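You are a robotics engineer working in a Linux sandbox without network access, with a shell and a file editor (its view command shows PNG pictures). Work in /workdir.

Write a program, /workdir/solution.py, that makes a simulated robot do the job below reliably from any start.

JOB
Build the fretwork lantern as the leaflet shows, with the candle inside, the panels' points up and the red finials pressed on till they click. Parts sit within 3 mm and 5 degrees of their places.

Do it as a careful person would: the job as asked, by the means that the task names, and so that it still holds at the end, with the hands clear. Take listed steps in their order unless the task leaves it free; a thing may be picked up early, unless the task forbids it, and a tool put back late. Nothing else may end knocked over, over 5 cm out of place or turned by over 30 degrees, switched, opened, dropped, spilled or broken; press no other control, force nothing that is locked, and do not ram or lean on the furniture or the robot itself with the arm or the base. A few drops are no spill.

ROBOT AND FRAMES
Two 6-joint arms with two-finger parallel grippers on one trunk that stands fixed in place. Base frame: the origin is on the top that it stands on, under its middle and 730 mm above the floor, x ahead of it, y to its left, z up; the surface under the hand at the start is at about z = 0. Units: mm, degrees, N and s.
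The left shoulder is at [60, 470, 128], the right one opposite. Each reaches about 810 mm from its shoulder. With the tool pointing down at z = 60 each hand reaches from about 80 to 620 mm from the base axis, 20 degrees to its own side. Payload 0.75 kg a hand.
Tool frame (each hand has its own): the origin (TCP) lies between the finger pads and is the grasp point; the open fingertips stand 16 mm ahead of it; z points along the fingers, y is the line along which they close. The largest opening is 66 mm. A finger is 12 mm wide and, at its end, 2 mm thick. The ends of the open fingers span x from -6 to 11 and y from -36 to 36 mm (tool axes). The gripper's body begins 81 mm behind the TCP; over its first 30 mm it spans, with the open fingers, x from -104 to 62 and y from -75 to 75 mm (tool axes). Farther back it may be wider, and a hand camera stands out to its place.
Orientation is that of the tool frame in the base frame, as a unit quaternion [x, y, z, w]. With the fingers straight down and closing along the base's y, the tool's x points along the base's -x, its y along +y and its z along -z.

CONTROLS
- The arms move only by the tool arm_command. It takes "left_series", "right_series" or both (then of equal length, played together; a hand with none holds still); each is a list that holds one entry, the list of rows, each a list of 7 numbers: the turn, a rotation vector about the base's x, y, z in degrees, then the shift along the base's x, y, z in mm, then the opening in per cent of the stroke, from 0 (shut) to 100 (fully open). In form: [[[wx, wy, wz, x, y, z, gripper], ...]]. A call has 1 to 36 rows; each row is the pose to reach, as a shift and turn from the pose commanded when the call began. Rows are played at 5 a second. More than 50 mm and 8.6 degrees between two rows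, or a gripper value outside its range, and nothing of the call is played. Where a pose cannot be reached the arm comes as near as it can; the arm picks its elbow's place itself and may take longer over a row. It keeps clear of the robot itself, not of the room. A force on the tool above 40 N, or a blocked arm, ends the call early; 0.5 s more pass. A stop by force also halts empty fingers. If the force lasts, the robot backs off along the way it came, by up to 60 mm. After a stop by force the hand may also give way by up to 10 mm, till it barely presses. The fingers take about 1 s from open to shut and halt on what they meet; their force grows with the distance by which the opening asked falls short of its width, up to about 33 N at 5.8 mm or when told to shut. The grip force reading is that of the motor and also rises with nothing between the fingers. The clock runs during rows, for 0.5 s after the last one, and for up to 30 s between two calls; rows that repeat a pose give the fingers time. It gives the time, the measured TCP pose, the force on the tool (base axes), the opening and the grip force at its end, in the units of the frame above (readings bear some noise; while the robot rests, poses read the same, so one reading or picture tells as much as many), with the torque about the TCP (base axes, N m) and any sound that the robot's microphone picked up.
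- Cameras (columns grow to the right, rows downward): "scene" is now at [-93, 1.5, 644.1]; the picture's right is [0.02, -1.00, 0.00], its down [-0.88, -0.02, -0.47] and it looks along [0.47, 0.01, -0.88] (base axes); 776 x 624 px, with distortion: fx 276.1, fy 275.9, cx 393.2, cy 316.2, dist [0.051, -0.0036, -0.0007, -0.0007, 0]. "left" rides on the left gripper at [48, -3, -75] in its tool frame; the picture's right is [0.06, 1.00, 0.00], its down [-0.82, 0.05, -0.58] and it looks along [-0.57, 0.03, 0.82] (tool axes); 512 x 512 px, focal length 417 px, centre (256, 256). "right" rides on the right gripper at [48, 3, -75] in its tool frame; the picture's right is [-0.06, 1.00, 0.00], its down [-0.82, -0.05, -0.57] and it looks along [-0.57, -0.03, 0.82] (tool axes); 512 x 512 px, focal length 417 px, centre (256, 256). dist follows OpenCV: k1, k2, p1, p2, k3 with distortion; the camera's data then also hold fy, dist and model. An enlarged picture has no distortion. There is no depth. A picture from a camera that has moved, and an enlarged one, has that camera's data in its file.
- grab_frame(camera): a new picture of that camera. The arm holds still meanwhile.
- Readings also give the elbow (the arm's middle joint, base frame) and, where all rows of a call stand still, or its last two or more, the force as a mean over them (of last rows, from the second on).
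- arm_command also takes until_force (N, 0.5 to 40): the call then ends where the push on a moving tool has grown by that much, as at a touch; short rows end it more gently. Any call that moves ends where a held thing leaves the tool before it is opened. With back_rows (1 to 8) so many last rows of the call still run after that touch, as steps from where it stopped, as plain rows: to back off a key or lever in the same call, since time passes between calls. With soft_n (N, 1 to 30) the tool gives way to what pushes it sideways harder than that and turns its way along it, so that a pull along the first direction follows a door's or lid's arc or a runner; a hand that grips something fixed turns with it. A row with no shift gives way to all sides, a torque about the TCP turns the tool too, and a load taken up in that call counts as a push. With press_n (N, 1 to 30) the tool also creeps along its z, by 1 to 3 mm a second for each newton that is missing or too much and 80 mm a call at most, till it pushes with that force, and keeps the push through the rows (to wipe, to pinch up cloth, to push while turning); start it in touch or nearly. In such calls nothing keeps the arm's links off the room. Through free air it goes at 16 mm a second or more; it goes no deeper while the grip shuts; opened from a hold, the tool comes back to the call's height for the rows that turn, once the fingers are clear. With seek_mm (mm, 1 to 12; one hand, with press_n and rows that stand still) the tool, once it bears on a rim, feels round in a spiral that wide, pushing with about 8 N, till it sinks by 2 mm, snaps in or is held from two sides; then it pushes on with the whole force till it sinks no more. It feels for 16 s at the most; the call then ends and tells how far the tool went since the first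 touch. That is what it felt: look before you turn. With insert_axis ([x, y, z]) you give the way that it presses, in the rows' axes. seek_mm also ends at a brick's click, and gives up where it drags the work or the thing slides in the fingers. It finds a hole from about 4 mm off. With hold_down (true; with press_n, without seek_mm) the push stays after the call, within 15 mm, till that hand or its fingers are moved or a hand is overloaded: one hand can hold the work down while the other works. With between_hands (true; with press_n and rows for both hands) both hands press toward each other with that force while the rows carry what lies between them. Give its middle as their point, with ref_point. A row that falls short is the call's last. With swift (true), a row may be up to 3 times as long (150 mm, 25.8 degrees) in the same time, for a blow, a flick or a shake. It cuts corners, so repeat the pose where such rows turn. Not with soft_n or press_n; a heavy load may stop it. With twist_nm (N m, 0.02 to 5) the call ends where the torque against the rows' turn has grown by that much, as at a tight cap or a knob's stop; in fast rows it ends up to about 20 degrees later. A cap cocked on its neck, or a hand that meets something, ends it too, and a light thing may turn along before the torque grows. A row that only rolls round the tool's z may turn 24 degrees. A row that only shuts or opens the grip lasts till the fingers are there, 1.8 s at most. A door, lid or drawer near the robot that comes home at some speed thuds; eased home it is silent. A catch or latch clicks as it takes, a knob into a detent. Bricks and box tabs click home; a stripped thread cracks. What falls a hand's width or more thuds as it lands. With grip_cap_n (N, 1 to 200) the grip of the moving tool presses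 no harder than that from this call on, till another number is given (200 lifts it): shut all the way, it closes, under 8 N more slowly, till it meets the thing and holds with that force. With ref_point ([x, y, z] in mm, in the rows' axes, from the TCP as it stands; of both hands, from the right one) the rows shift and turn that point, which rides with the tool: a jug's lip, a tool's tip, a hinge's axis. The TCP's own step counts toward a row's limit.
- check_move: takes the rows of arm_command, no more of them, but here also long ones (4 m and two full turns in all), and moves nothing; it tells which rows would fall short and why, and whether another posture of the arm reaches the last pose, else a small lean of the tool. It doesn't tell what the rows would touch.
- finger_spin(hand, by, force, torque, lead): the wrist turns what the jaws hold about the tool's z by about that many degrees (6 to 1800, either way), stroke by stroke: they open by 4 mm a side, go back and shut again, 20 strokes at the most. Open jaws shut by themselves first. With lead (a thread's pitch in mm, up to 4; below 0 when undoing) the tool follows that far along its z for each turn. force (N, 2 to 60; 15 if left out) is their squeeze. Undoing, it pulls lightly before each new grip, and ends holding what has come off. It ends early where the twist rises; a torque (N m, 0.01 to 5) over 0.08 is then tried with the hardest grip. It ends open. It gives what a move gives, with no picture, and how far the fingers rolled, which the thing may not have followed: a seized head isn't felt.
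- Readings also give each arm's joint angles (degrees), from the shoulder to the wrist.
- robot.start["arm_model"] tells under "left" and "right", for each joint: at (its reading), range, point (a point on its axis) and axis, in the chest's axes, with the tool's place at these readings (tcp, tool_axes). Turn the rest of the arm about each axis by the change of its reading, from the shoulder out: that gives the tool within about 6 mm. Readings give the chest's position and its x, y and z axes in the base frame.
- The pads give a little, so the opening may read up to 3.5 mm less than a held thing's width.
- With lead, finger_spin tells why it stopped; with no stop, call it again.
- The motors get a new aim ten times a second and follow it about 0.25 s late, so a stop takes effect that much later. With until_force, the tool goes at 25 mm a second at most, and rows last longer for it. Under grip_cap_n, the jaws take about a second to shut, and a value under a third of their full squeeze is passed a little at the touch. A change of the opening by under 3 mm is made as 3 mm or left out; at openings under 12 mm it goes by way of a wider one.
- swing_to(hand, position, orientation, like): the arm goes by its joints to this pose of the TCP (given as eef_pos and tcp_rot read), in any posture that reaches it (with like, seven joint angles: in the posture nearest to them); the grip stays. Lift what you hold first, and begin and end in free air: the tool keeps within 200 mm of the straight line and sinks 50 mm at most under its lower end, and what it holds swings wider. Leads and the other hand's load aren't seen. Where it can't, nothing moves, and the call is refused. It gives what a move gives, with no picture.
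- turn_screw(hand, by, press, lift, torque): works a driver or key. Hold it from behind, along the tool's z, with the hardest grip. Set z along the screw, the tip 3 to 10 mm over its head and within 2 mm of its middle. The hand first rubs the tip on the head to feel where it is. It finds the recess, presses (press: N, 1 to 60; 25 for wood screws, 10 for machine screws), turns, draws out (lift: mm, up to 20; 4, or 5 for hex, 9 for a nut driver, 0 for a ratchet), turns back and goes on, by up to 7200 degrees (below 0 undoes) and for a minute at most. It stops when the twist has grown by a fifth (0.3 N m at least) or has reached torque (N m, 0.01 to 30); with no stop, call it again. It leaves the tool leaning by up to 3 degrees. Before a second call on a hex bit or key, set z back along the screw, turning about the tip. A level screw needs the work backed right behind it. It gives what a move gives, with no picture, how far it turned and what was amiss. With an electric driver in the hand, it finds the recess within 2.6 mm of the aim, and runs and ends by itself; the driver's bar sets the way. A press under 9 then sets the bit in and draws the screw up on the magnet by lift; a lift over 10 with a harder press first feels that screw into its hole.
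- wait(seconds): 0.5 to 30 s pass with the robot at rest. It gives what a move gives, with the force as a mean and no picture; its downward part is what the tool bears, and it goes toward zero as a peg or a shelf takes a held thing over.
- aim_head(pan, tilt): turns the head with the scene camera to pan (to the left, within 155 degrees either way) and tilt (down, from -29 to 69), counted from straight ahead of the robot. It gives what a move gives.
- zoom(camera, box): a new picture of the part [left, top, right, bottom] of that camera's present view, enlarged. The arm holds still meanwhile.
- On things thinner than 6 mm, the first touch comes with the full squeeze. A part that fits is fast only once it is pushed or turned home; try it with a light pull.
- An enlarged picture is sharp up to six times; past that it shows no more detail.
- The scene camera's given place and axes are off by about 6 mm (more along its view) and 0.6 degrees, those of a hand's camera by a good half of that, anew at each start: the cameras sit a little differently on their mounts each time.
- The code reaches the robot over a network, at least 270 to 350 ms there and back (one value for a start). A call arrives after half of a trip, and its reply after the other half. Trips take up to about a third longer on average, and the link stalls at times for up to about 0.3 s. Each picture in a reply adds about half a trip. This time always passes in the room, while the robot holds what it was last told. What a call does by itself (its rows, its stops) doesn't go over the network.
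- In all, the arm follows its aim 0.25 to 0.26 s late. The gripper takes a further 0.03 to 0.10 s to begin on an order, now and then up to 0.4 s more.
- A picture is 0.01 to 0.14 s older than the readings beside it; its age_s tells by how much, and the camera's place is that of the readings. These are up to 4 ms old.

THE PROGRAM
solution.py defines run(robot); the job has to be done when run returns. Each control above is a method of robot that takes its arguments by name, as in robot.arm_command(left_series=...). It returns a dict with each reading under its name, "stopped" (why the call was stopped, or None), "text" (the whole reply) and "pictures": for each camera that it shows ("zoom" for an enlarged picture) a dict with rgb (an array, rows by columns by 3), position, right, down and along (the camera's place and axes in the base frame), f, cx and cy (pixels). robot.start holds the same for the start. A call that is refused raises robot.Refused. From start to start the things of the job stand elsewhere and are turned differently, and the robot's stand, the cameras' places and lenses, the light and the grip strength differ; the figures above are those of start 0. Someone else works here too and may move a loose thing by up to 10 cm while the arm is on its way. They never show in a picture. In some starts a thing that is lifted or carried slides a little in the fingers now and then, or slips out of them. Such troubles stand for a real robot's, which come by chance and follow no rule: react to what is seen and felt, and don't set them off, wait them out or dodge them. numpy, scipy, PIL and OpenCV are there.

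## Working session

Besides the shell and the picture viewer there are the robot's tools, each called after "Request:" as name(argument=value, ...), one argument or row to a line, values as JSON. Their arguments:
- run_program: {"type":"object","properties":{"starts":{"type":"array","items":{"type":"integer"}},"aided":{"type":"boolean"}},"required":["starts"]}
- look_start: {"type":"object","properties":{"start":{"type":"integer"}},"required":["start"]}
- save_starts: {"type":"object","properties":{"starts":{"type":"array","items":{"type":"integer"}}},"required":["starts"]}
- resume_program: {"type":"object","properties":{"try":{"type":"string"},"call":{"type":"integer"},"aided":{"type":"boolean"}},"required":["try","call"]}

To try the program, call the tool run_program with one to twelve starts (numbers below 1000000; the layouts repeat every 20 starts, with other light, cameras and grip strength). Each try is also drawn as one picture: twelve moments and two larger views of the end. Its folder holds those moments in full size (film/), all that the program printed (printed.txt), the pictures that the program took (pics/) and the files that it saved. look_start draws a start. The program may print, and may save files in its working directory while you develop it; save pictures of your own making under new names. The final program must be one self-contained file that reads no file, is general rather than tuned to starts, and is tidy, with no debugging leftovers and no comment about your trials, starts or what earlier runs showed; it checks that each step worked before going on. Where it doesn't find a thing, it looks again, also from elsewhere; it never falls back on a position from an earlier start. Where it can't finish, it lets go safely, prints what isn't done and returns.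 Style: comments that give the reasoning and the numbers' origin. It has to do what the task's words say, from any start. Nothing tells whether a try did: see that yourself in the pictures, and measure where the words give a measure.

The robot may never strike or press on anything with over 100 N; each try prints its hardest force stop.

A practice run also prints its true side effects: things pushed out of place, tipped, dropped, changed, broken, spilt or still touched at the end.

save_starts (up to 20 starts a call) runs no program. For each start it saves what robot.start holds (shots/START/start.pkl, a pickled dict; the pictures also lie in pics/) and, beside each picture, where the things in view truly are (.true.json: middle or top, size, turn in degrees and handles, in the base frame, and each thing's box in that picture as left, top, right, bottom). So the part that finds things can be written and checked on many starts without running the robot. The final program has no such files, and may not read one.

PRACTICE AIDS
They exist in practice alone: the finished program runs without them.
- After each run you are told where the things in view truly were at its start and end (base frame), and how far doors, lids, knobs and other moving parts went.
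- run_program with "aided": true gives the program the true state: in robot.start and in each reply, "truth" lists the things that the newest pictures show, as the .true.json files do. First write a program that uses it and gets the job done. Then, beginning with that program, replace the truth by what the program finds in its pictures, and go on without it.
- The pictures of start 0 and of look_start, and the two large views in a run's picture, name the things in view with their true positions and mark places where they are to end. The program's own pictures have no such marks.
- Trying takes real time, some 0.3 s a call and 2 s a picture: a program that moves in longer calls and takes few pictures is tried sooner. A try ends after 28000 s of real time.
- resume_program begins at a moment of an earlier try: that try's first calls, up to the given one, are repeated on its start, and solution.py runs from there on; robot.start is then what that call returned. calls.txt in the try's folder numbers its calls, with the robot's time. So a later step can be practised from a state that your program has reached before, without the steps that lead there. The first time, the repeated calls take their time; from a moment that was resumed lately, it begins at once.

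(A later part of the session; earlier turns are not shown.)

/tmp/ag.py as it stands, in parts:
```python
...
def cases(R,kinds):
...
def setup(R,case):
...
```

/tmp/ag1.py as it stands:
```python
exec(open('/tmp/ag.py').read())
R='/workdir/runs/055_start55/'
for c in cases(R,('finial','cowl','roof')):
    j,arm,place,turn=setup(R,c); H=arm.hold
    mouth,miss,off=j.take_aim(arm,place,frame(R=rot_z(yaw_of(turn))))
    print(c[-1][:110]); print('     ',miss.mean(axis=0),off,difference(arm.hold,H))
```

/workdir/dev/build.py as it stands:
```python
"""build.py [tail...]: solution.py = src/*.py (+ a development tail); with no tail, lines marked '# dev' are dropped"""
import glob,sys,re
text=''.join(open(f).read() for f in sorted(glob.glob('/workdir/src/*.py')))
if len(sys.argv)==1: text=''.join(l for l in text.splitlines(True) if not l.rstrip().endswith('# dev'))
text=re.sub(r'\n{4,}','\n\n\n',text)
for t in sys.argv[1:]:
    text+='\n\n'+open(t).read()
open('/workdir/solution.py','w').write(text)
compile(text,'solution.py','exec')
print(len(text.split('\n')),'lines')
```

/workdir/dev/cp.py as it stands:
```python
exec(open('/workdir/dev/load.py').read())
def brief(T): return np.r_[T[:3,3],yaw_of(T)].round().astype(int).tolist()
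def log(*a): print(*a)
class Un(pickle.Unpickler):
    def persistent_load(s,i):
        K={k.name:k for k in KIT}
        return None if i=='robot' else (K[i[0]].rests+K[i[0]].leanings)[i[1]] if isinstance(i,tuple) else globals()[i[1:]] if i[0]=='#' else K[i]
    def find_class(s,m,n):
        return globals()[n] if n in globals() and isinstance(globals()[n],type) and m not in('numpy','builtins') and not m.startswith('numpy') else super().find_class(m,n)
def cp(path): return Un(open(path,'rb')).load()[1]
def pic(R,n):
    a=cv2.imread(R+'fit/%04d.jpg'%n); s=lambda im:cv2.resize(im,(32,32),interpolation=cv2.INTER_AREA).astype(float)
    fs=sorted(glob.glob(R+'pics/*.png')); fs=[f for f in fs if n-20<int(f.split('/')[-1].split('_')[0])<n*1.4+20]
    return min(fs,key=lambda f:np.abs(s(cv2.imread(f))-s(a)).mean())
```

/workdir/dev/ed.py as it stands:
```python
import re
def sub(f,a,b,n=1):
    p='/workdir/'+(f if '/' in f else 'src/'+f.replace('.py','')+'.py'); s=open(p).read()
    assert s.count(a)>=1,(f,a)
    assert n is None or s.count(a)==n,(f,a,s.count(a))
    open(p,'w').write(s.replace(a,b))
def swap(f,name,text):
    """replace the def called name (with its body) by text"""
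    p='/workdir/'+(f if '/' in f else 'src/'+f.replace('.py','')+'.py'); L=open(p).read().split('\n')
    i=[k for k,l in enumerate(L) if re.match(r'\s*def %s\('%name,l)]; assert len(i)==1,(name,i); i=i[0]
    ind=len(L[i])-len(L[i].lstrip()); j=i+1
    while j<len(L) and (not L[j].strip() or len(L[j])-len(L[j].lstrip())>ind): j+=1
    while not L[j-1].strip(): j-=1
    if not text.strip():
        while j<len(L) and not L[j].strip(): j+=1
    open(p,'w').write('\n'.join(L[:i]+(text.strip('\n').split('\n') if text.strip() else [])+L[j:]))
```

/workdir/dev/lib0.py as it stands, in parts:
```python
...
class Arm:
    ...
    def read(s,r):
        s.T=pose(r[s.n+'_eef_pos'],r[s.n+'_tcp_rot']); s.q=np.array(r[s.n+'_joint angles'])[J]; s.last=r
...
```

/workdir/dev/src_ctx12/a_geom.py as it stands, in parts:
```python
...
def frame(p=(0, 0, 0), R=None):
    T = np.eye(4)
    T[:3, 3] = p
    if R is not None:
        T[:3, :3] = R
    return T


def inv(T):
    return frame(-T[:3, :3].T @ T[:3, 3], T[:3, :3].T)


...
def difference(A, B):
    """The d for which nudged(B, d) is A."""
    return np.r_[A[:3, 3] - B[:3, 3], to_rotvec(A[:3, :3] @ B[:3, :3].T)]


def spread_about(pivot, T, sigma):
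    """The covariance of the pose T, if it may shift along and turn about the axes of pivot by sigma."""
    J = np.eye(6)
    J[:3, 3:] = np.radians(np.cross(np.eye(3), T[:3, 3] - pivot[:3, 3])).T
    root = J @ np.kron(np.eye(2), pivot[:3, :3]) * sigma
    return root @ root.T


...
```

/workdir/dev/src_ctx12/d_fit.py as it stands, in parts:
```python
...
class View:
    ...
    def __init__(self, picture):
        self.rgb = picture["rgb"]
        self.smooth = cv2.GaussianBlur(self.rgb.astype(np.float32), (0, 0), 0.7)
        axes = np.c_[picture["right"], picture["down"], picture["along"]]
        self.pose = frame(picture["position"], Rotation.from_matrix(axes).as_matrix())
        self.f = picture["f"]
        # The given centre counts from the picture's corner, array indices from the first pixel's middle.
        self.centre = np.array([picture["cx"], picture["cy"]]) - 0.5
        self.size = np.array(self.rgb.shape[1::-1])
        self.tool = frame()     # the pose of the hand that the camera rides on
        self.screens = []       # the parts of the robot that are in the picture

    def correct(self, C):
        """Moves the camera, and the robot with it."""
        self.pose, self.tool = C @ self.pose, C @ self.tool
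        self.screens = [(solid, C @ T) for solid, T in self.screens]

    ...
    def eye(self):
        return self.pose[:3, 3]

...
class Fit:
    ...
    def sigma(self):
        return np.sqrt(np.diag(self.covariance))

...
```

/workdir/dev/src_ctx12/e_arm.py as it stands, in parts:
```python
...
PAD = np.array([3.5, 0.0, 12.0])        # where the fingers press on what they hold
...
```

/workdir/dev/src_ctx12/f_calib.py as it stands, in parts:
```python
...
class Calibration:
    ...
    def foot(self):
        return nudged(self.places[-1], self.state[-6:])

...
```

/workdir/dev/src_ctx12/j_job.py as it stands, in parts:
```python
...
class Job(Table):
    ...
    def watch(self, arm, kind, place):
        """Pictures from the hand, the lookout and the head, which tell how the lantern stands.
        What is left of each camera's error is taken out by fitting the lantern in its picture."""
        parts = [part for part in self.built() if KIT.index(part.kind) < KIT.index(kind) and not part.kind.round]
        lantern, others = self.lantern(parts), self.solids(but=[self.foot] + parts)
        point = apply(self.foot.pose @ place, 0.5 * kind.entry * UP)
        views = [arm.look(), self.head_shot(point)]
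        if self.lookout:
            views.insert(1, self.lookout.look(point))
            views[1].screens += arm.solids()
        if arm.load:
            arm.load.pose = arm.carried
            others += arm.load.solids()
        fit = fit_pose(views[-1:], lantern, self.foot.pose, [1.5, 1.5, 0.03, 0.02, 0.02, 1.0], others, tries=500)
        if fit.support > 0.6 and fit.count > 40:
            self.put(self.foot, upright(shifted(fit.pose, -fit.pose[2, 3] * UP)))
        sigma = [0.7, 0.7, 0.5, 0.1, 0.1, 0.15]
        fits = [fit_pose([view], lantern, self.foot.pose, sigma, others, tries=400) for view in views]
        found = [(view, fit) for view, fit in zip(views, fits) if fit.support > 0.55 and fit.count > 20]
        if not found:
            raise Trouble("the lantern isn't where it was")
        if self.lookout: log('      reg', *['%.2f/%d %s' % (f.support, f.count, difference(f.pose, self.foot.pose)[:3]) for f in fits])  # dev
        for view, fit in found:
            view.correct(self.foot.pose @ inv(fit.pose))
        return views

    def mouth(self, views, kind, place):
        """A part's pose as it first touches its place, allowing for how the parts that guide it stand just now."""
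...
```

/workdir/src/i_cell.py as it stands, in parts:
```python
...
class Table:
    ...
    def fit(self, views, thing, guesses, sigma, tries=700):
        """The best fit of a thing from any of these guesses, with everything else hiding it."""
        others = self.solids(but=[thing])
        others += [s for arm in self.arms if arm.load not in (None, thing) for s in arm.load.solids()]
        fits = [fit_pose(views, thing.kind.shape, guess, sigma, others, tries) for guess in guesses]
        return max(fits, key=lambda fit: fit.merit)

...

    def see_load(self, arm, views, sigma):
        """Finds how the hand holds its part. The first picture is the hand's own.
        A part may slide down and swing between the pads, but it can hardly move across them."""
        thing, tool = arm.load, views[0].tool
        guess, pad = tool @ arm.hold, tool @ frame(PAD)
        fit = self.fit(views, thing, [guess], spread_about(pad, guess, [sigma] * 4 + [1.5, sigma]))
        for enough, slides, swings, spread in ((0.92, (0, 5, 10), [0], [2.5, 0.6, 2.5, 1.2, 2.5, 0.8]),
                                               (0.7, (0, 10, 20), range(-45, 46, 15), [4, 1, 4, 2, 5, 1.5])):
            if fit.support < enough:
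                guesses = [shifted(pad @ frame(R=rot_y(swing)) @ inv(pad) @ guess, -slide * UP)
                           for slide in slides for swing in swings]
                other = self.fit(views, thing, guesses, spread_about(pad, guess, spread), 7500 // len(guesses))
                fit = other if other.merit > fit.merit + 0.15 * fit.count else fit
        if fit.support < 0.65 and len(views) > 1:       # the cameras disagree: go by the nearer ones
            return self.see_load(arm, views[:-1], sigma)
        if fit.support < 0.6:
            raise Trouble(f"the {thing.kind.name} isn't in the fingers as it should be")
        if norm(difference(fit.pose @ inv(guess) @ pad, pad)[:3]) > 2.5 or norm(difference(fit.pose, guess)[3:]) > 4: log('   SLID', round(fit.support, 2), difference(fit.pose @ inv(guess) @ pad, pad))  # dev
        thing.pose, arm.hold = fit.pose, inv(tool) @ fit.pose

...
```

```bash
cd /workdir && cat > /tmp/ag2.py <<'EOF'
exec(open('/tmp/ag.py').read())
import sys
def watch2(j,arm,kind,place):
    # as watch, but keeps the registration
    global fit_pose
    got=[]
    orig=fit_pose
    def spy(*a,**k):
        f=orig(*a,**k); got.append(f); return f
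    globals()['fit_pose']=spy
    try: views=j.watch(arm,kind,place)
    finally: globals()['fit_pose']=orig
    return views,got[1:]
for R in sys.argv[1:]:
  R='/workdir/runs/%s/'%R
  for c in cases(R,('finial','cowl','roof')):
    try: j,arm,place,turn=setup(R,c)
    except Exception as e: print('skip',e); continue
    H=arm.hold; thing=arm.load
    views,regs=watch2(j,arm,thing.kind,place)
    tool=views[0].tool; guess,pad=tool@arm.hold,tool@frame(PAD); sp=spread_about(pad,guess,[.5]*4+[1.5,.5])
    joint=j.fit(views,thing,[guess],sp)
    if joint.support>0.92: continue
    own=j.fit(views[:1],thing,[guess],sp)
    print(R[14:],c[3],thing.kind.name,'joint %.2f/%d'%(joint.support,joint.count),'own %.2f/%d'%(own.support,own.count),difference(own.pose,guess),'reg %.2f/%d'%(regs[0].support,regs[0].count),regs[0].sigma[:3])
    for k in (9,25):
        slack=np.zeros((6,6)); slack[:3,:3]=(regs[0].covariance[:3,:3] if regs[0].count>20 and regs[0].support>.55 else np.eye(3)*.49)*k
        both=own.covariance+slack
        rest=j.fit(views[1:],thing,[own.pose],both)
        d=(slack@np.linalg.solve(both,difference(rest.pose,own.pose)))[:3]
        views[0].correct(frame(d)); g2=views[0].tool@arm.hold
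        again=j.fit(views,thing,[g2],spread_about(views[0].tool@frame(PAD),g2,[.5]*4+[1.5,.5]))
        print('     k',k,'rest %.2f/%d'%(rest.support,rest.count),difference(rest.pose,own.pose),'shift',d,'again %.2f'%again.support,difference(again.pose,g2))
        views[0].correct(frame(-d))
EOF
time python3 /tmp/ag2.py 055_start55 054_start35 054_start15 055_start120 055_start121 055_start126 055_start138 055_start139 055_start75 055_start123 055_start133 055_start134 055_start137 2>&1 | tail -80
```

```text
     k 9 rest 0.98/37 [ 0.11  0.32  0.2  -0.   -0.06  0.  ] shift [0.06 0.26 0.27] again 0.93 [ 0.03 -0.    0.08  0.   -0.16  0.  ]
     k 25 rest 0.95/37 [ 0.08  0.36  0.27  0.04 -0.04 -0.  ] shift [0.06 0.33 0.3 ] again 0.90 [ 0.   -0.03  0.11  0.12 -0.19  0.  ]
055_start126/ 460 finial joint 0.86/109 own 0.86/109 [ 0.11  0.22  0.01  0.16 -0.09 -0.  ] reg 1.00/20 [0.25 0.29 0.32]
     k 9 rest 0.00/0 [0. 0. 0. 0. 0. 0.] shift [0. 0. 0.] again 0.86 [ 0.11  0.22  0.01  0.16 -0.09 -0.  ]
     k 25 rest 0.00/0 [0. 0. 0. 0. 0. 0.] shift [0. 0. 0.] again 0.86 [ 0.11  0.22  0.01  0.16 -0.09 -0.  ]
055_start126/ 525 finial joint 0.71/169 own 0.91/90 [-0.01  0.02  0.01  0.03  0.42 -0.01] reg 0.81/152 [0.11 0.16 0.25]
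     k 9 rest 0.95/84 [ 0.01  0.35 -1.13  0.04 -0.61  0.01] shift [-0.11  0.33 -1.15] again 0.94 [ 0.09  0.04  0.06  0.09 -0.22  0.  ]
     k 25 rest 0.95/84 [ 0.04  0.36 -1.18  0.04 -0.67  0.01] shift [-0.1   0.34 -1.24] again 0.94 [ 0.1   0.03  0.11  0.09 -0.29  0.01]
055_start126/ 563 cowl joint 0.66/186 own 0.79/111 [ 0.03 -0.04  0.09  0.13 -0.12  0.  ] reg 1.00/24 [0.25 0.4  0.22]
     k 9 rest 0.91/74 [-0.74  0.38 -0.41 -0.04 -0.01  0.  ] shift [-0.74  0.38 -0.37] again 0.83 [ 0.04 -0.04  0.06  0.09 -0.13  0.  ]
     k 25 rest 0.91/74 [-0.78  0.38 -0.34 -0.03 -0.01  0.  ] shift [-0.79  0.38 -0.33] again 0.83 [ 0.04 -0.05  0.08  0.1  -0.14  0.  ]
055_start138/ 411 roof joint 0.29/245 own 0.42/66 [ 0.44 -0.25 -0.44 -2.34  0.92 -0.49] reg 0.00/0 [0.7 0.7 0.5]
     k 9 rest 0.47/186 [-2.39 -0.81 -3.11  1.06  0.49 -0.55] shift [-2.19 -1.25 -3.23] again 0.61 [ 1.12  0.94  0.39  0.87 -0.41 -1.54]
     k 25 rest 0.55/188 [-7.54 -0.21  4.2   1.52  0.61 -0.69] shift [-7.27 -0.82  4.08] again 0.51 [-0.13  0.2   1.51  2.11  0.55 -0.26]
055_start138/ 560 cowl joint 0.88/179 own 0.87/109 [-0.08 -0.12 -0.03 -0.29  0.03 -0.  ] reg 1.00/28 [0.24 0.4  0.2 ]
     k 9 rest 0.92/71 [-0.08  0.09 -0.07  0.02 -0.01  0.  ] shift [-0.08  0.08 -0.07] again 0.89 [-0.07 -0.11 -0.03 -0.27  0.01  0.  ]
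     k 25 rest 0.92/71 [-0.07  0.09 -0.09  0.02 -0.01  0.  ] shift [-0.08  0.08 -0.09] again 0.89 [-0.07 -0.11 -0.03 -0.26  0.01  0.  ]
055_start139/ 510 finial joint 0.85/182 own 0.96/105 [ 0.14  0.01 -0.38  0.51 -1.89 -0.02] reg 0.87/136 [0.2  0.1  0.29]
     k 9 rest 0.87/74 [ 0.5  -0.11  0.53 -0.05 -0.32 -0.01] shift [ 0.46 -0.08  0.48] again 0.92 [ 0.19 -0.02 -0.33  0.46 -2.25 -0.03]
     k 25 rest 0.87/74 [ 0.7  -0.14  0.28 -0.06 -0.27 -0.01] shift [ 0.67 -0.11  0.24] again 0.93 [ 0.18 -0.02 -0.34  0.46 -2.21 -0.02]
055_start139/ 543 finial joint 0.84/133 own 0.98/93 [ 0.04 -0.17  0.07 -1.2  -0.94  0.01] reg 0.91/26 [0.24 0.27 0.35]
     k 9 rest 0.80/38 [ 0.45  0.57  1.09 -0.11 -0.09  0.  ] shift [0.45 0.56 1.04] again 0.93 [ 0.04 -0.16  0.12 -1.3  -1.02  0.01]
     k 25 rest 0.80/38 [ 0.47  0.6   1.11 -0.07 -0.05  0.  ] shift [0.47 0.6  1.08] again 0.93 [ 0.04 -0.17  0.09 -1.29 -1.    0.01]
055_start139/ 611 finial joint 0.77/165 own 0.97/100 [ 0.12 -0.07  0.38  0.04  0.09 -0.  ] reg 0.84/45 [0.24 0.27 0.32]
     k 9 rest 0.90/64 [ 0.49  1.13 -0.13 -0.27 -0.55  0.  ] shift [ 0.45  1.12 -0.06] again 0.95 [ 0.17 -0.06  0.31 -0.28 -0.53  0.  ]
     k 25 rest 0.90/65 [ 0.58  1.17 -0.27 -0.21 -0.49  0.  ] shift [ 0.53  1.15 -0.21] again 0.95 [ 0.17 -0.06  0.32 -0.19 -0.43  0.  ]
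055_start139/ 644 cowl joint 0.61/184 own 0.80/110 [-0.05 -0.11  0.   -0.09  0.03  0.  ] reg 1.00/29 [0.33 0.35 0.2 ]
     k 9 rest 0.88/76 [-0.94  0.72 -0.46 -0.   -0.01  0.  ] shift [-0.95  0.7  -0.43] again 0.83 [-0.04 -0.09 -0.03 -0.1   0.02  0.  ]
     k 25 rest 0.88/77 [-0.99  0.72 -0.4   0.01 -0.02  0.  ] shift [-1.    0.71 -0.39] again 0.83 [-0.04 -0.1  -0.   -0.08  0.01  0.  ]
055_start75/ 480 roof joint 0.79/195 own 1.00/52 [ 0.06  0.04 -0.02 -0.03  0.06 -0.03] reg 0.00/0 [0.7 0.7 0.5]
     k 9 rest 0.89/141 [ 1.55 -0.58  0.56  0.38  0.46  0.03] shift [ 1.83 -0.67 -0.12] again 0.92 [-0.25  0.12  0.7   0.35  0.54  0.01]
     k 25 rest 0.90/140 [ 1.63 -0.55  0.47  0.4   0.43  0.05] shift [ 1.91 -0.64 -0.22] again 0.92 [-0.25  0.11  0.7   0.36  0.52  0.02]
055_start75/ 572 finial joint 0.62/122 own 0.92/61 [-0.04 -0.21 -0.36 -0.13 -0.08  0.  ] reg 0.51/28 [0.3  0.33 0.39]
     k 9 rest 0.99/56 [ 1.53 -0.37  1.16  0.64  0.46 -0.01] shift [ 1.65 -0.54  1.16] again 0.95 [-0.15 -0.05 -0.36  0.53  0.4  -0.01]
     k 25 rest 0.99/57 [ 1.42 -0.41  1.34  0.66  0.47 -0.01] shift [ 1.54 -0.58  1.36] again 0.95 [-0.16 -0.05 -0.37  0.53  0.4  -0.01]
055_start75/ 603 finial joint 0.72/157 own 0.94/63 [ 0.12 -0.04 -0.28 -0.12 -0.51  0.01] reg 1.00/29 [0.26 0.25 0.49]
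     k 9 rest 0.96/89 [ 0.56 -0.85  0.8   0.14 -0.4   0.01] shift [ 0.45 -0.88  0.75] again 0.95 [ 0.23 -0.02 -0.23  0.02 -0.92  0.01]
     k 25 rest 0.96/90 [ 0.49 -0.86  0.91  0.14 -0.4   0.01] shift [ 0.39 -0.9   0.88] again 0.95 [ 0.23 -0.01 -0.26  0.02 -0.92  0.01]
055_start75/ 635 cowl joint 0.83/189 own 0.81/120 [ 0.12  1.05  0.08  2.3  -0.44 -0.03] reg 1.00/23 [0.22 0.44 0.21]
     k 9 rest 0.86/70 [ 0.42  0.12  0.19  0.04 -0.   -0.  ] shift [0.42 0.12 0.17] again 0.82 [ 0.12  1.06  0.1   2.33 -0.45 -0.03]
     k 25 rest 0.86/70 [ 0.44  0.12  0.17  0.03 -0.   -0.  ] shift [0.44 0.12 0.16] again 0.83 [ 0.12  1.06  0.1   2.33 -0.45 -0.03]
055_start123/ 374 roof joint 0.90/244 own 1.00/50 [-0.02 -0.02 -0.03 -0.04  0.01  0.01] reg 0.00/0 [0.7 0.7 0.5]
     k 9 rest 0.93/194 [ 0.13  0.4   0.25 -0.21  0.1  -0.02] shift [ 0.21  0.56 -0.01] again 0.95 [-0.11 -0.19  0.23 -0.26  0.12 -0.02]
     k 25 rest 0.93/194 [ 0.13  0.4   0.24 -0.21  0.1  -0.03] shift [ 0.21  0.57 -0.02] again 0.95 [-0.11 -0.19  0.24 -0.26  0.12 -0.02]
055_start123/ 428 finial joint 0.86/124 own 0.97/65 [ 0.07 -0.19 -0.04  0.34  0.19 -0.01] reg 0.77/31 [0.27 0.25 0.36]
     k 9 rest 0.96/64 [ 0.56  0.58  0.99  0.1  -0.06 -0.  ] shift [0.54 0.56 0.93] again 0.97 [ 0.1  -0.16  0.02  0.46  0.14 -0.01]
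     k 25 rest 0.96/65 [ 0.7   0.62  0.82  0.07 -0.08 -0.  ] shift [0.68 0.6  0.8 ] again 0.97 [ 0.09 -0.17 -0.02  0.43  0.12 -0.01]
055_start123/ 460 finial joint 0.90/126 own 0.91/58 [ 0.11 -0.    0.22  0.16  0.16 -0.  ] reg 0.70/23 [0.29 0.31 0.44]
     k 9 rest 0.99/66 [ 0.79  0.03  0.59  0.2   0.09 -0.  ] shift [ 0.79 -0.02  0.48] again 0.95 [ 0.09  0.04  0.34  0.37  0.26 -0.  ]
     k 25 rest 0.99/66 [ 0.81  0.05  0.56  0.28  0.16 -0.  ] shift [ 0.84 -0.02  0.53] again 0.95 [ 0.07  0.06  0.25  0.43  0.31 -0.  ]
055_start133/ 442 finial joint 0.92/95 own 0.92/95 [ 0.05 -0.03  0.22  0.26 -0.02 -0.  ] reg 0.88/121 [0.16 0.18 0.33]
     k 9 rest 0.00/0 [0. 0. 0. 0. 0. 0.] shift [0. 0. 0.] again 0.92 [ 0.05 -0.03  0.22  0.26 -0.02 -0.  ]
     k 25 rest 0.00/0 [0. 0. 0. 0. 0. 0.] shift [0. 0. 0.] again 0.92 [ 0.05 -0.03  0.22  0.26 -0.02 -0.  ]
055_start133/ 474 finial joint 0.87/126 own 0.85/94 [-0.09 -0.18  0.05  0.4  -0.23 -0.  ] reg 0.63/136 [0.18 0.16 0.31]
     k 9 rest 0.90/33 [ 0.14 -0.22  0.86 -0.14  0.04  0.  ] shift [ 0.16 -0.18  0.83] again 0.86 [-0.12 -0.27  0.09  0.04 -0.11  0.  ]
     k 25 rest 0.91/33 [ 0.13 -0.28  0.93 -0.18  0.07  0.  ] shift [ 0.14 -0.26  0.93] again 0.85 [-0.11 -0.24  0.04  0.04 -0.09  0.  ]
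055_start133/ 549 cowl joint 0.92/192 own 0.90/120 [-0.01 -0.06 -0.01  0.07 -0.07  0.  ] reg 1.00/33 [0.22 0.28 0.22]
     k 9 rest 0.93/73 [ 0.03  0.36 -0.27  0.01  0.   -0.  ] shift [ 0.02  0.35 -0.27] again 0.91 [-0.01 -0.05 -0.02  0.09 -0.07  0.  ]
     k 25 rest 0.93/73 [ 0.16  0.38 -0.46  0.01  0.   -0.  ] shift [ 0.16  0.38 -0.45] again 0.91 [-0.01 -0.05 -0.01  0.08 -0.07  0.  ]
055_start134/ 486 finial joint 0.76/123 own 0.81/63 [ 0.14 -0.19 -0.05  0.3   0.21 -0.01] reg 0.69/29 [0.26 0.27 0.27]
     k 9 rest 0.99/62 [ 0.47  0.73  0.63  0.54  0.32 -0.01] shift [0.54 0.59 0.58] again 0.88 [ 0.06 -0.05  0.02  0.85  0.54 -0.01]
     k 25 rest 0.99/62 [ 0.49  0.75  0.6   0.57  0.34 -0.01] shift [0.58 0.6  0.59] again 0.89 [ 0.06 -0.04 -0.03  0.87  0.56 -0.01]
055_start134/ 557 cowl joint 0.79/185 own 0.80/112 [ 0.   -0.14 -0.   -0.15  0.01  0.  ] reg 1.00/19 [0.23 0.45 0.21]
     k 9 rest 0.85/73 [-0.57  0.17 -0.23 -0.02 -0.01  0.  ] shift [-0.57  0.17 -0.22] again 0.82 [ 0.   -0.14 -0.01 -0.18  0.01  0.  ]
     k 25 rest 0.85/73 [-0.59  0.16 -0.19 -0.02 -0.01  0.  ] shift [-0.59  0.17 -0.18] again 0.82 [ 0.   -0.14 -0.01 -0.18  0.01  0.  ]
055_start137/ 668 roof joint 0.77/117 own 0.99/52 [-0.23  0.17 -0.05 -0.07 -0.03  0.23] reg 0.00/0 [0.7 0.7 0.5]
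     k 9 rest 0.97/70 [-0.32  0.86 -0.07 -0.17  0.05  0.04] shift [-0.28  0.86  0.04] again 0.98 [-0.26  0.17 -0.16 -0.24  0.02  0.27]
     k 25 rest 0.97/70 [-0.33  0.85 -0.05 -0.17  0.05  0.04] shift [-0.3   0.86  0.06] again 0.99 [-0.26  0.17 -0.16 -0.24  0.02  0.27]
055_start137/ 709 finial joint 0.92/134 own 0.96/105 [ 0.01 -0.03  0.16  0.11 -0.05 -0.  ] reg 0.95/286 [0.11 0.09 0.15]
     k 9 rest 0.93/30 [-0.07 -0.07 -0.12  0.04 -0.   -0.  ] shift [-0.06 -0.06 -0.14] again 0.95 [-0.01 -0.04  0.18  0.14 -0.04 -0.  ]
     k 25 rest 0.87/30 [-0.08 -0.08 -0.15  0.06 -0.02 -0.  ] shift [-0.07 -0.08 -0.17] again 0.94 [ 0.   -0.03  0.18  0.18 -0.07 -0.  ]
055_start137/ 773 finial joint 0.90/122 own 0.94/84 [-0.05 -0.19  0.03 -0.31  0.05  0.  ] reg 0.69/57 [0.27 0.39 0.24]
     k 9 rest 0.97/34 [-0.46 -1.43  0.64 -0.22  0.01  0.  ] shift [-0.45 -1.3   0.62] again 0.95 [-0.07 -0.33  0.05 -0.59  0.07  0.  ]
     k 25 rest 0.97/34 [-0.48 -1.43  0.65 -0.2   0.    0.  ] shift [-0.47 -1.35  0.64] again 0.95 [-0.07 -0.29  0.04 -0.6   0.07  0.  ]
055_start137/ 807 finial joint 0.63/141 own 0.92/82 [-0.   -0.43  0.15  0.11  0.13 -0.01] reg 0.78/90 [0.22 0.42 0.16]
     k 9 rest 1.00/53 [-0.44 -1.66  0.38  0.1   0.04 -0.  ] shift [-0.43 -1.63  0.37] again 0.95 [-0.01 -0.46  0.16  0.25  0.17 -0.01]
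     k 25 rest 1.00/54 [-0.45 -1.66  0.38  0.13  0.05 -0.  ] shift [-0.44 -1.68  0.38] again 0.95 [-0.01 -0.41  0.16  0.27  0.18 -0.01]
055_start137/ 837 cowl joint 0.84/183 own 0.84/110 [-0.   -0.03  0.07  0.19 -0.04 -0.  ] reg 0.96/24 [0.25 0.42 0.22]
     k 9 rest 0.85/73 [ 0.16  0.19 -0.09 -0.02 -0.02  0.  ] shift [ 0.15  0.2  -0.08] again 0.85 [ 0.01 -0.03  0.06  0.17 -0.07 -0.  ]
     k 25 rest 0.85/73 [ 0.22  0.2  -0.19 -0.02 -0.02  0.  ] shift [ 0.21  0.2  -0.18] again 0.85 [ 0.01 -0.03  0.06  0.17 -0.07 -0.  ]
real	2m19.130s
user	2m47.264s
sys	0m1.318s
```

```bash
cd /workdir && sed -i 's/for k in (9,25)/for k in (16,)/; s/if joint.support>0.92/if joint.support>0.75/' /tmp/ag2.py && time python3 /tmp/ag2.py 055_start55 054_start35 054_start15 055_start120 055_start121  2>&1 | tail -50; grep -n "SLID\|TROUBLE" runs/055_start138/log.txt | cut -c1-200
```

```text
055_start55/ 556 finial joint 0.63/108 own 0.90/61 [ 0.07 -0.16 -0.02 -0.25 -0.08  0.  ] reg 0.94/26 [0.25 0.31 0.41]
     k 16 rest 0.99/39 [ 1.67 -0.69  0.99 -0.99 -0.42  0.  ] shift [ 1.55 -0.42  0.85] again 0.94 [ 0.19 -0.43  0.14 -1.24 -0.49  0.01]
055_start55/ 629 finial joint 0.61/152 own 0.90/69 [ 0.09 -0.09  0.01 -0.2  -0.36  0.  ] reg 1.00/32 [0.26 0.25 0.49]
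     k 16 rest 0.97/87 [ 0.8  -0.54  1.28  0.16 -0.19  0.  ] shift [ 0.75 -0.58  1.25] again 0.93 [ 0.14 -0.05  0.05 -0.04 -0.55  0.01]
054_start35/ 673 finial joint 0.58/143 own 0.88/86 [ 0.06 -0.24 -0.04 -0.59 -0.19 -0.  ] reg 0.75/16 [0.26 0.31 0.49]
     k 16 rest 0.98/57 [ 0.95 -1.07  0.43 -0.28 -0.1  -0.  ] shift [ 0.92 -1.01  0.45] again 0.92 [ 0.11 -0.35 -0.06 -1.03 -0.38 -0.  ]
054_start15/ 700 finial joint 0.60/116 own 0.87/61 [-0.11 -0.18 -0.58 -0.05 -0.02 -0.  ] reg 0.67/28 [0.26 0.29 0.34]
     k 16 rest 0.91/42 [ 1.3  -1.69 -0.48 -0.85 -0.33 -0.  ] shift [ 1.21 -1.47 -0.53] again 0.93 [ 0.04 -0.48 -0.51 -1.18 -0.47 -0.  ]
055_start120/ 534 cowl joint 0.67/214 own 0.96/90 [ 0.06 -0.04 -0.01  0.03  0.05 -0.  ] reg 1.00/34 [0.23 0.24 0.21]
     k 16 rest 0.86/133 [ 0.04 -1.02  0.23 -0.04 -0.    0.  ] shift [ 0.04 -1.    0.21] again 0.90 [ 0.06 -0.06  0.01 -0.02  0.05 -0.  ]
44:59 171 TROUBLE the right arm was stopped: stopped in row 6 (right hand): the held thing left the tool; the commanded pose is now the measured one
244:411 949    SLID 0.78 [-1.08 -1.57 -2.56  0.85 -1.02 -1.67]
real	0m56.456s
user	1m8.105s
sys	0m0.522s
```

```bash
cd /workdir && cat > /tmp/e2.py <<'EOF'
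exec(open('/workdir/dev/ed.py').read())
sub('d_fit','''        self.screens = []       # the parts of the robot that are in the picture
''','''        self.screens = []       # the parts of the robot that are in the picture
        self.slack = None       # the covariance of the camera's place, where that is in doubt
''')
sub('i_cell','''    def see_load(self, arm, views, sigma):
''','''    def reconcile(self, views, thing, guess, spread):
        """A hand's camera that sees little of the lantern is placed only roughly by it. The held part, which the
        other cameras see too, places it better. Returns whether the first view has been put right that way."""
        if views[0].slack is None or len(views) == 1:
            return False
        slack, views[0].slack = np.pad(views[0].slack, (0, 3)), None
        own = self.fit(views[:1], thing, [guess], spread)
        rest = self.fit(views[1:], thing, [own.pose], own.covariance + slack)
        if min(own.support, rest.support) < 0.8:
            return False
        shift = slack @ np.linalg.solve(own.covariance + slack, difference(rest.pose, own.pose))
        views[0].correct(frame(shift[:3]))
        log('      reconciled', shift[:3], round(own.support, 2), round(rest.support, 2))  # dev
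        return True

    def see_load(self, arm, views, sigma):
''')
sub('i_cell','''        fit = self.fit(views, thing, [guess], spread_about(pad, guess, [sigma] * 4 + [1.5, sigma]))
''','''        firm = spread_about(pad, guess, [sigma] * 4 + [1.5, sigma])
        fit = self.fit(views, thing, [guess], firm)
        if fit.support < 0.8 and self.reconcile(views, thing, guess, firm):
            return self.see_load(arm, views, sigma)
''')
sub('j_job','''            view.correct(self.foot.pose @ inv(fit.pose))
        return views
''','''            view.correct(self.foot.pose @ inv(fit.pose))
        views[0].slack = 16 * fits[0].covariance[:3, :3]        # a fit to a few edges is four times worse than it says
        return views
''')
EOF
python3 /tmp/e2.py && python3 dev/build.py && python3 dev/lint.py -a; cat dev/cp.py | head -30; python3 dev/build.py dev/common.py dev/t_run.py; python3 /tmp/ag1.py
```

```text
2413 lines
attribute? 137 hull.equations
attribute? 138 hull.simplices
attribute? 2385 contextlib.suppress
attribute? 137 hull.equations
unused: []
long: []
exec(open('/workdir/dev/load.py').read())
def brief(T): return np.r_[T[:3,3],yaw_of(T)].round().astype(int).tolist()
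def log(*a): print(*a)
class Un(pickle.Unpickler):
    def persistent_load(s,i):
        K={k.name:k for k in KIT}
        return None if i=='robot' else (K[i[0]].rests+K[i[0]].leanings)[i[1]] if isinstance(i,tuple) else globals()[i[1:]] if i[0]=='#' else K[i]
    def find_class(s,m,n):
        return globals()[n] if n in globals() and isinstance(globals()[n],type) and m not in('numpy','builtins') and not m.startswith('numpy') else super().find_class(m,n)
def cp(path): return Un(open(path,'rb')).load()[1]
def pic(R,n):
    a=cv2.imread(R+'fit/%04d.jpg'%n); s=lambda im:cv2.resize(im,(32,32),interpolation=cv2.INTER_AREA).astype(float)
    fs=sorted(glob.glob(R+'pics/*.png')); fs=[f for f in fs if n-20<int(f.split('/')[-1].split('_')[0])<n*1.4+20]
    return min(fs,key=lambda f:np.abs(s(cv2.imread(f))-s(a)).mean())
2519 lines
471 1056    aim 0 miss [ 1.39 -0.95  0.83] turn [0.05 1.05 0.36] reg [-0.  0.  0.]
      [ 1.29 -1.08  1.55] [-1.43  0.37 -0.25] [ 0.18  0.05 -0.7  -0.25  0.41 -0.03]
497 1115    aim 0 miss [0.08 0.51 4.24] turn [-0.21 -0.42 -0.03] reg [0.83 0.28 0.  ]
      [0.08 0.51 4.24] [0.83 0.28 0.  ] [ 0.24 -0.1  -0.53 -0.05 -1.35  0.  ]
525 1182    aim 0 miss [ 1.51 -2.52  4.89] turn [-1.01  0.3   0.1 ] reg [-0.91 -0.98 -0.59]
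      [ 1.51 -2.52  4.89] [-0.91 -0.98 -0.59] [ 0.13 -0.01  0.27 -0.01  0.08  0.01]
556 1252    aim 0 miss [ 3.76 -5.55  7.6 ] turn [-17.88  -6.24   0.36] reg [-0.81 -0.32  0.38]
      [ 2.35 -1.83  4.81] [-2.35  0.1  -0.47] [-0.34  0.03 -0.35 -0.02 -1.33 -0.01]
629 1398    aim 0 miss [ 0.63 -1.09  4.89] turn [-2.53 -3.67 -0.06] reg [ 0.02 -0.5   0.03]
      [ 0.05 -1.21  4.86] [-0.73  0.07 -1.22] [-0.11  0.02 -0.12 -0.17 -0.52 -0.1 ]
668 1478    aim 0 miss [ 1.4  -1.75  4.25] turn [-0.19  0.45 -0.47] reg [-0.83  0.13 -0.79]
      [ 1.39 -1.75  4.26] [-0.83  0.13 -0.79] [ 0.05 -0.02 -0.2  -0.08 -0.43  0.03]
```

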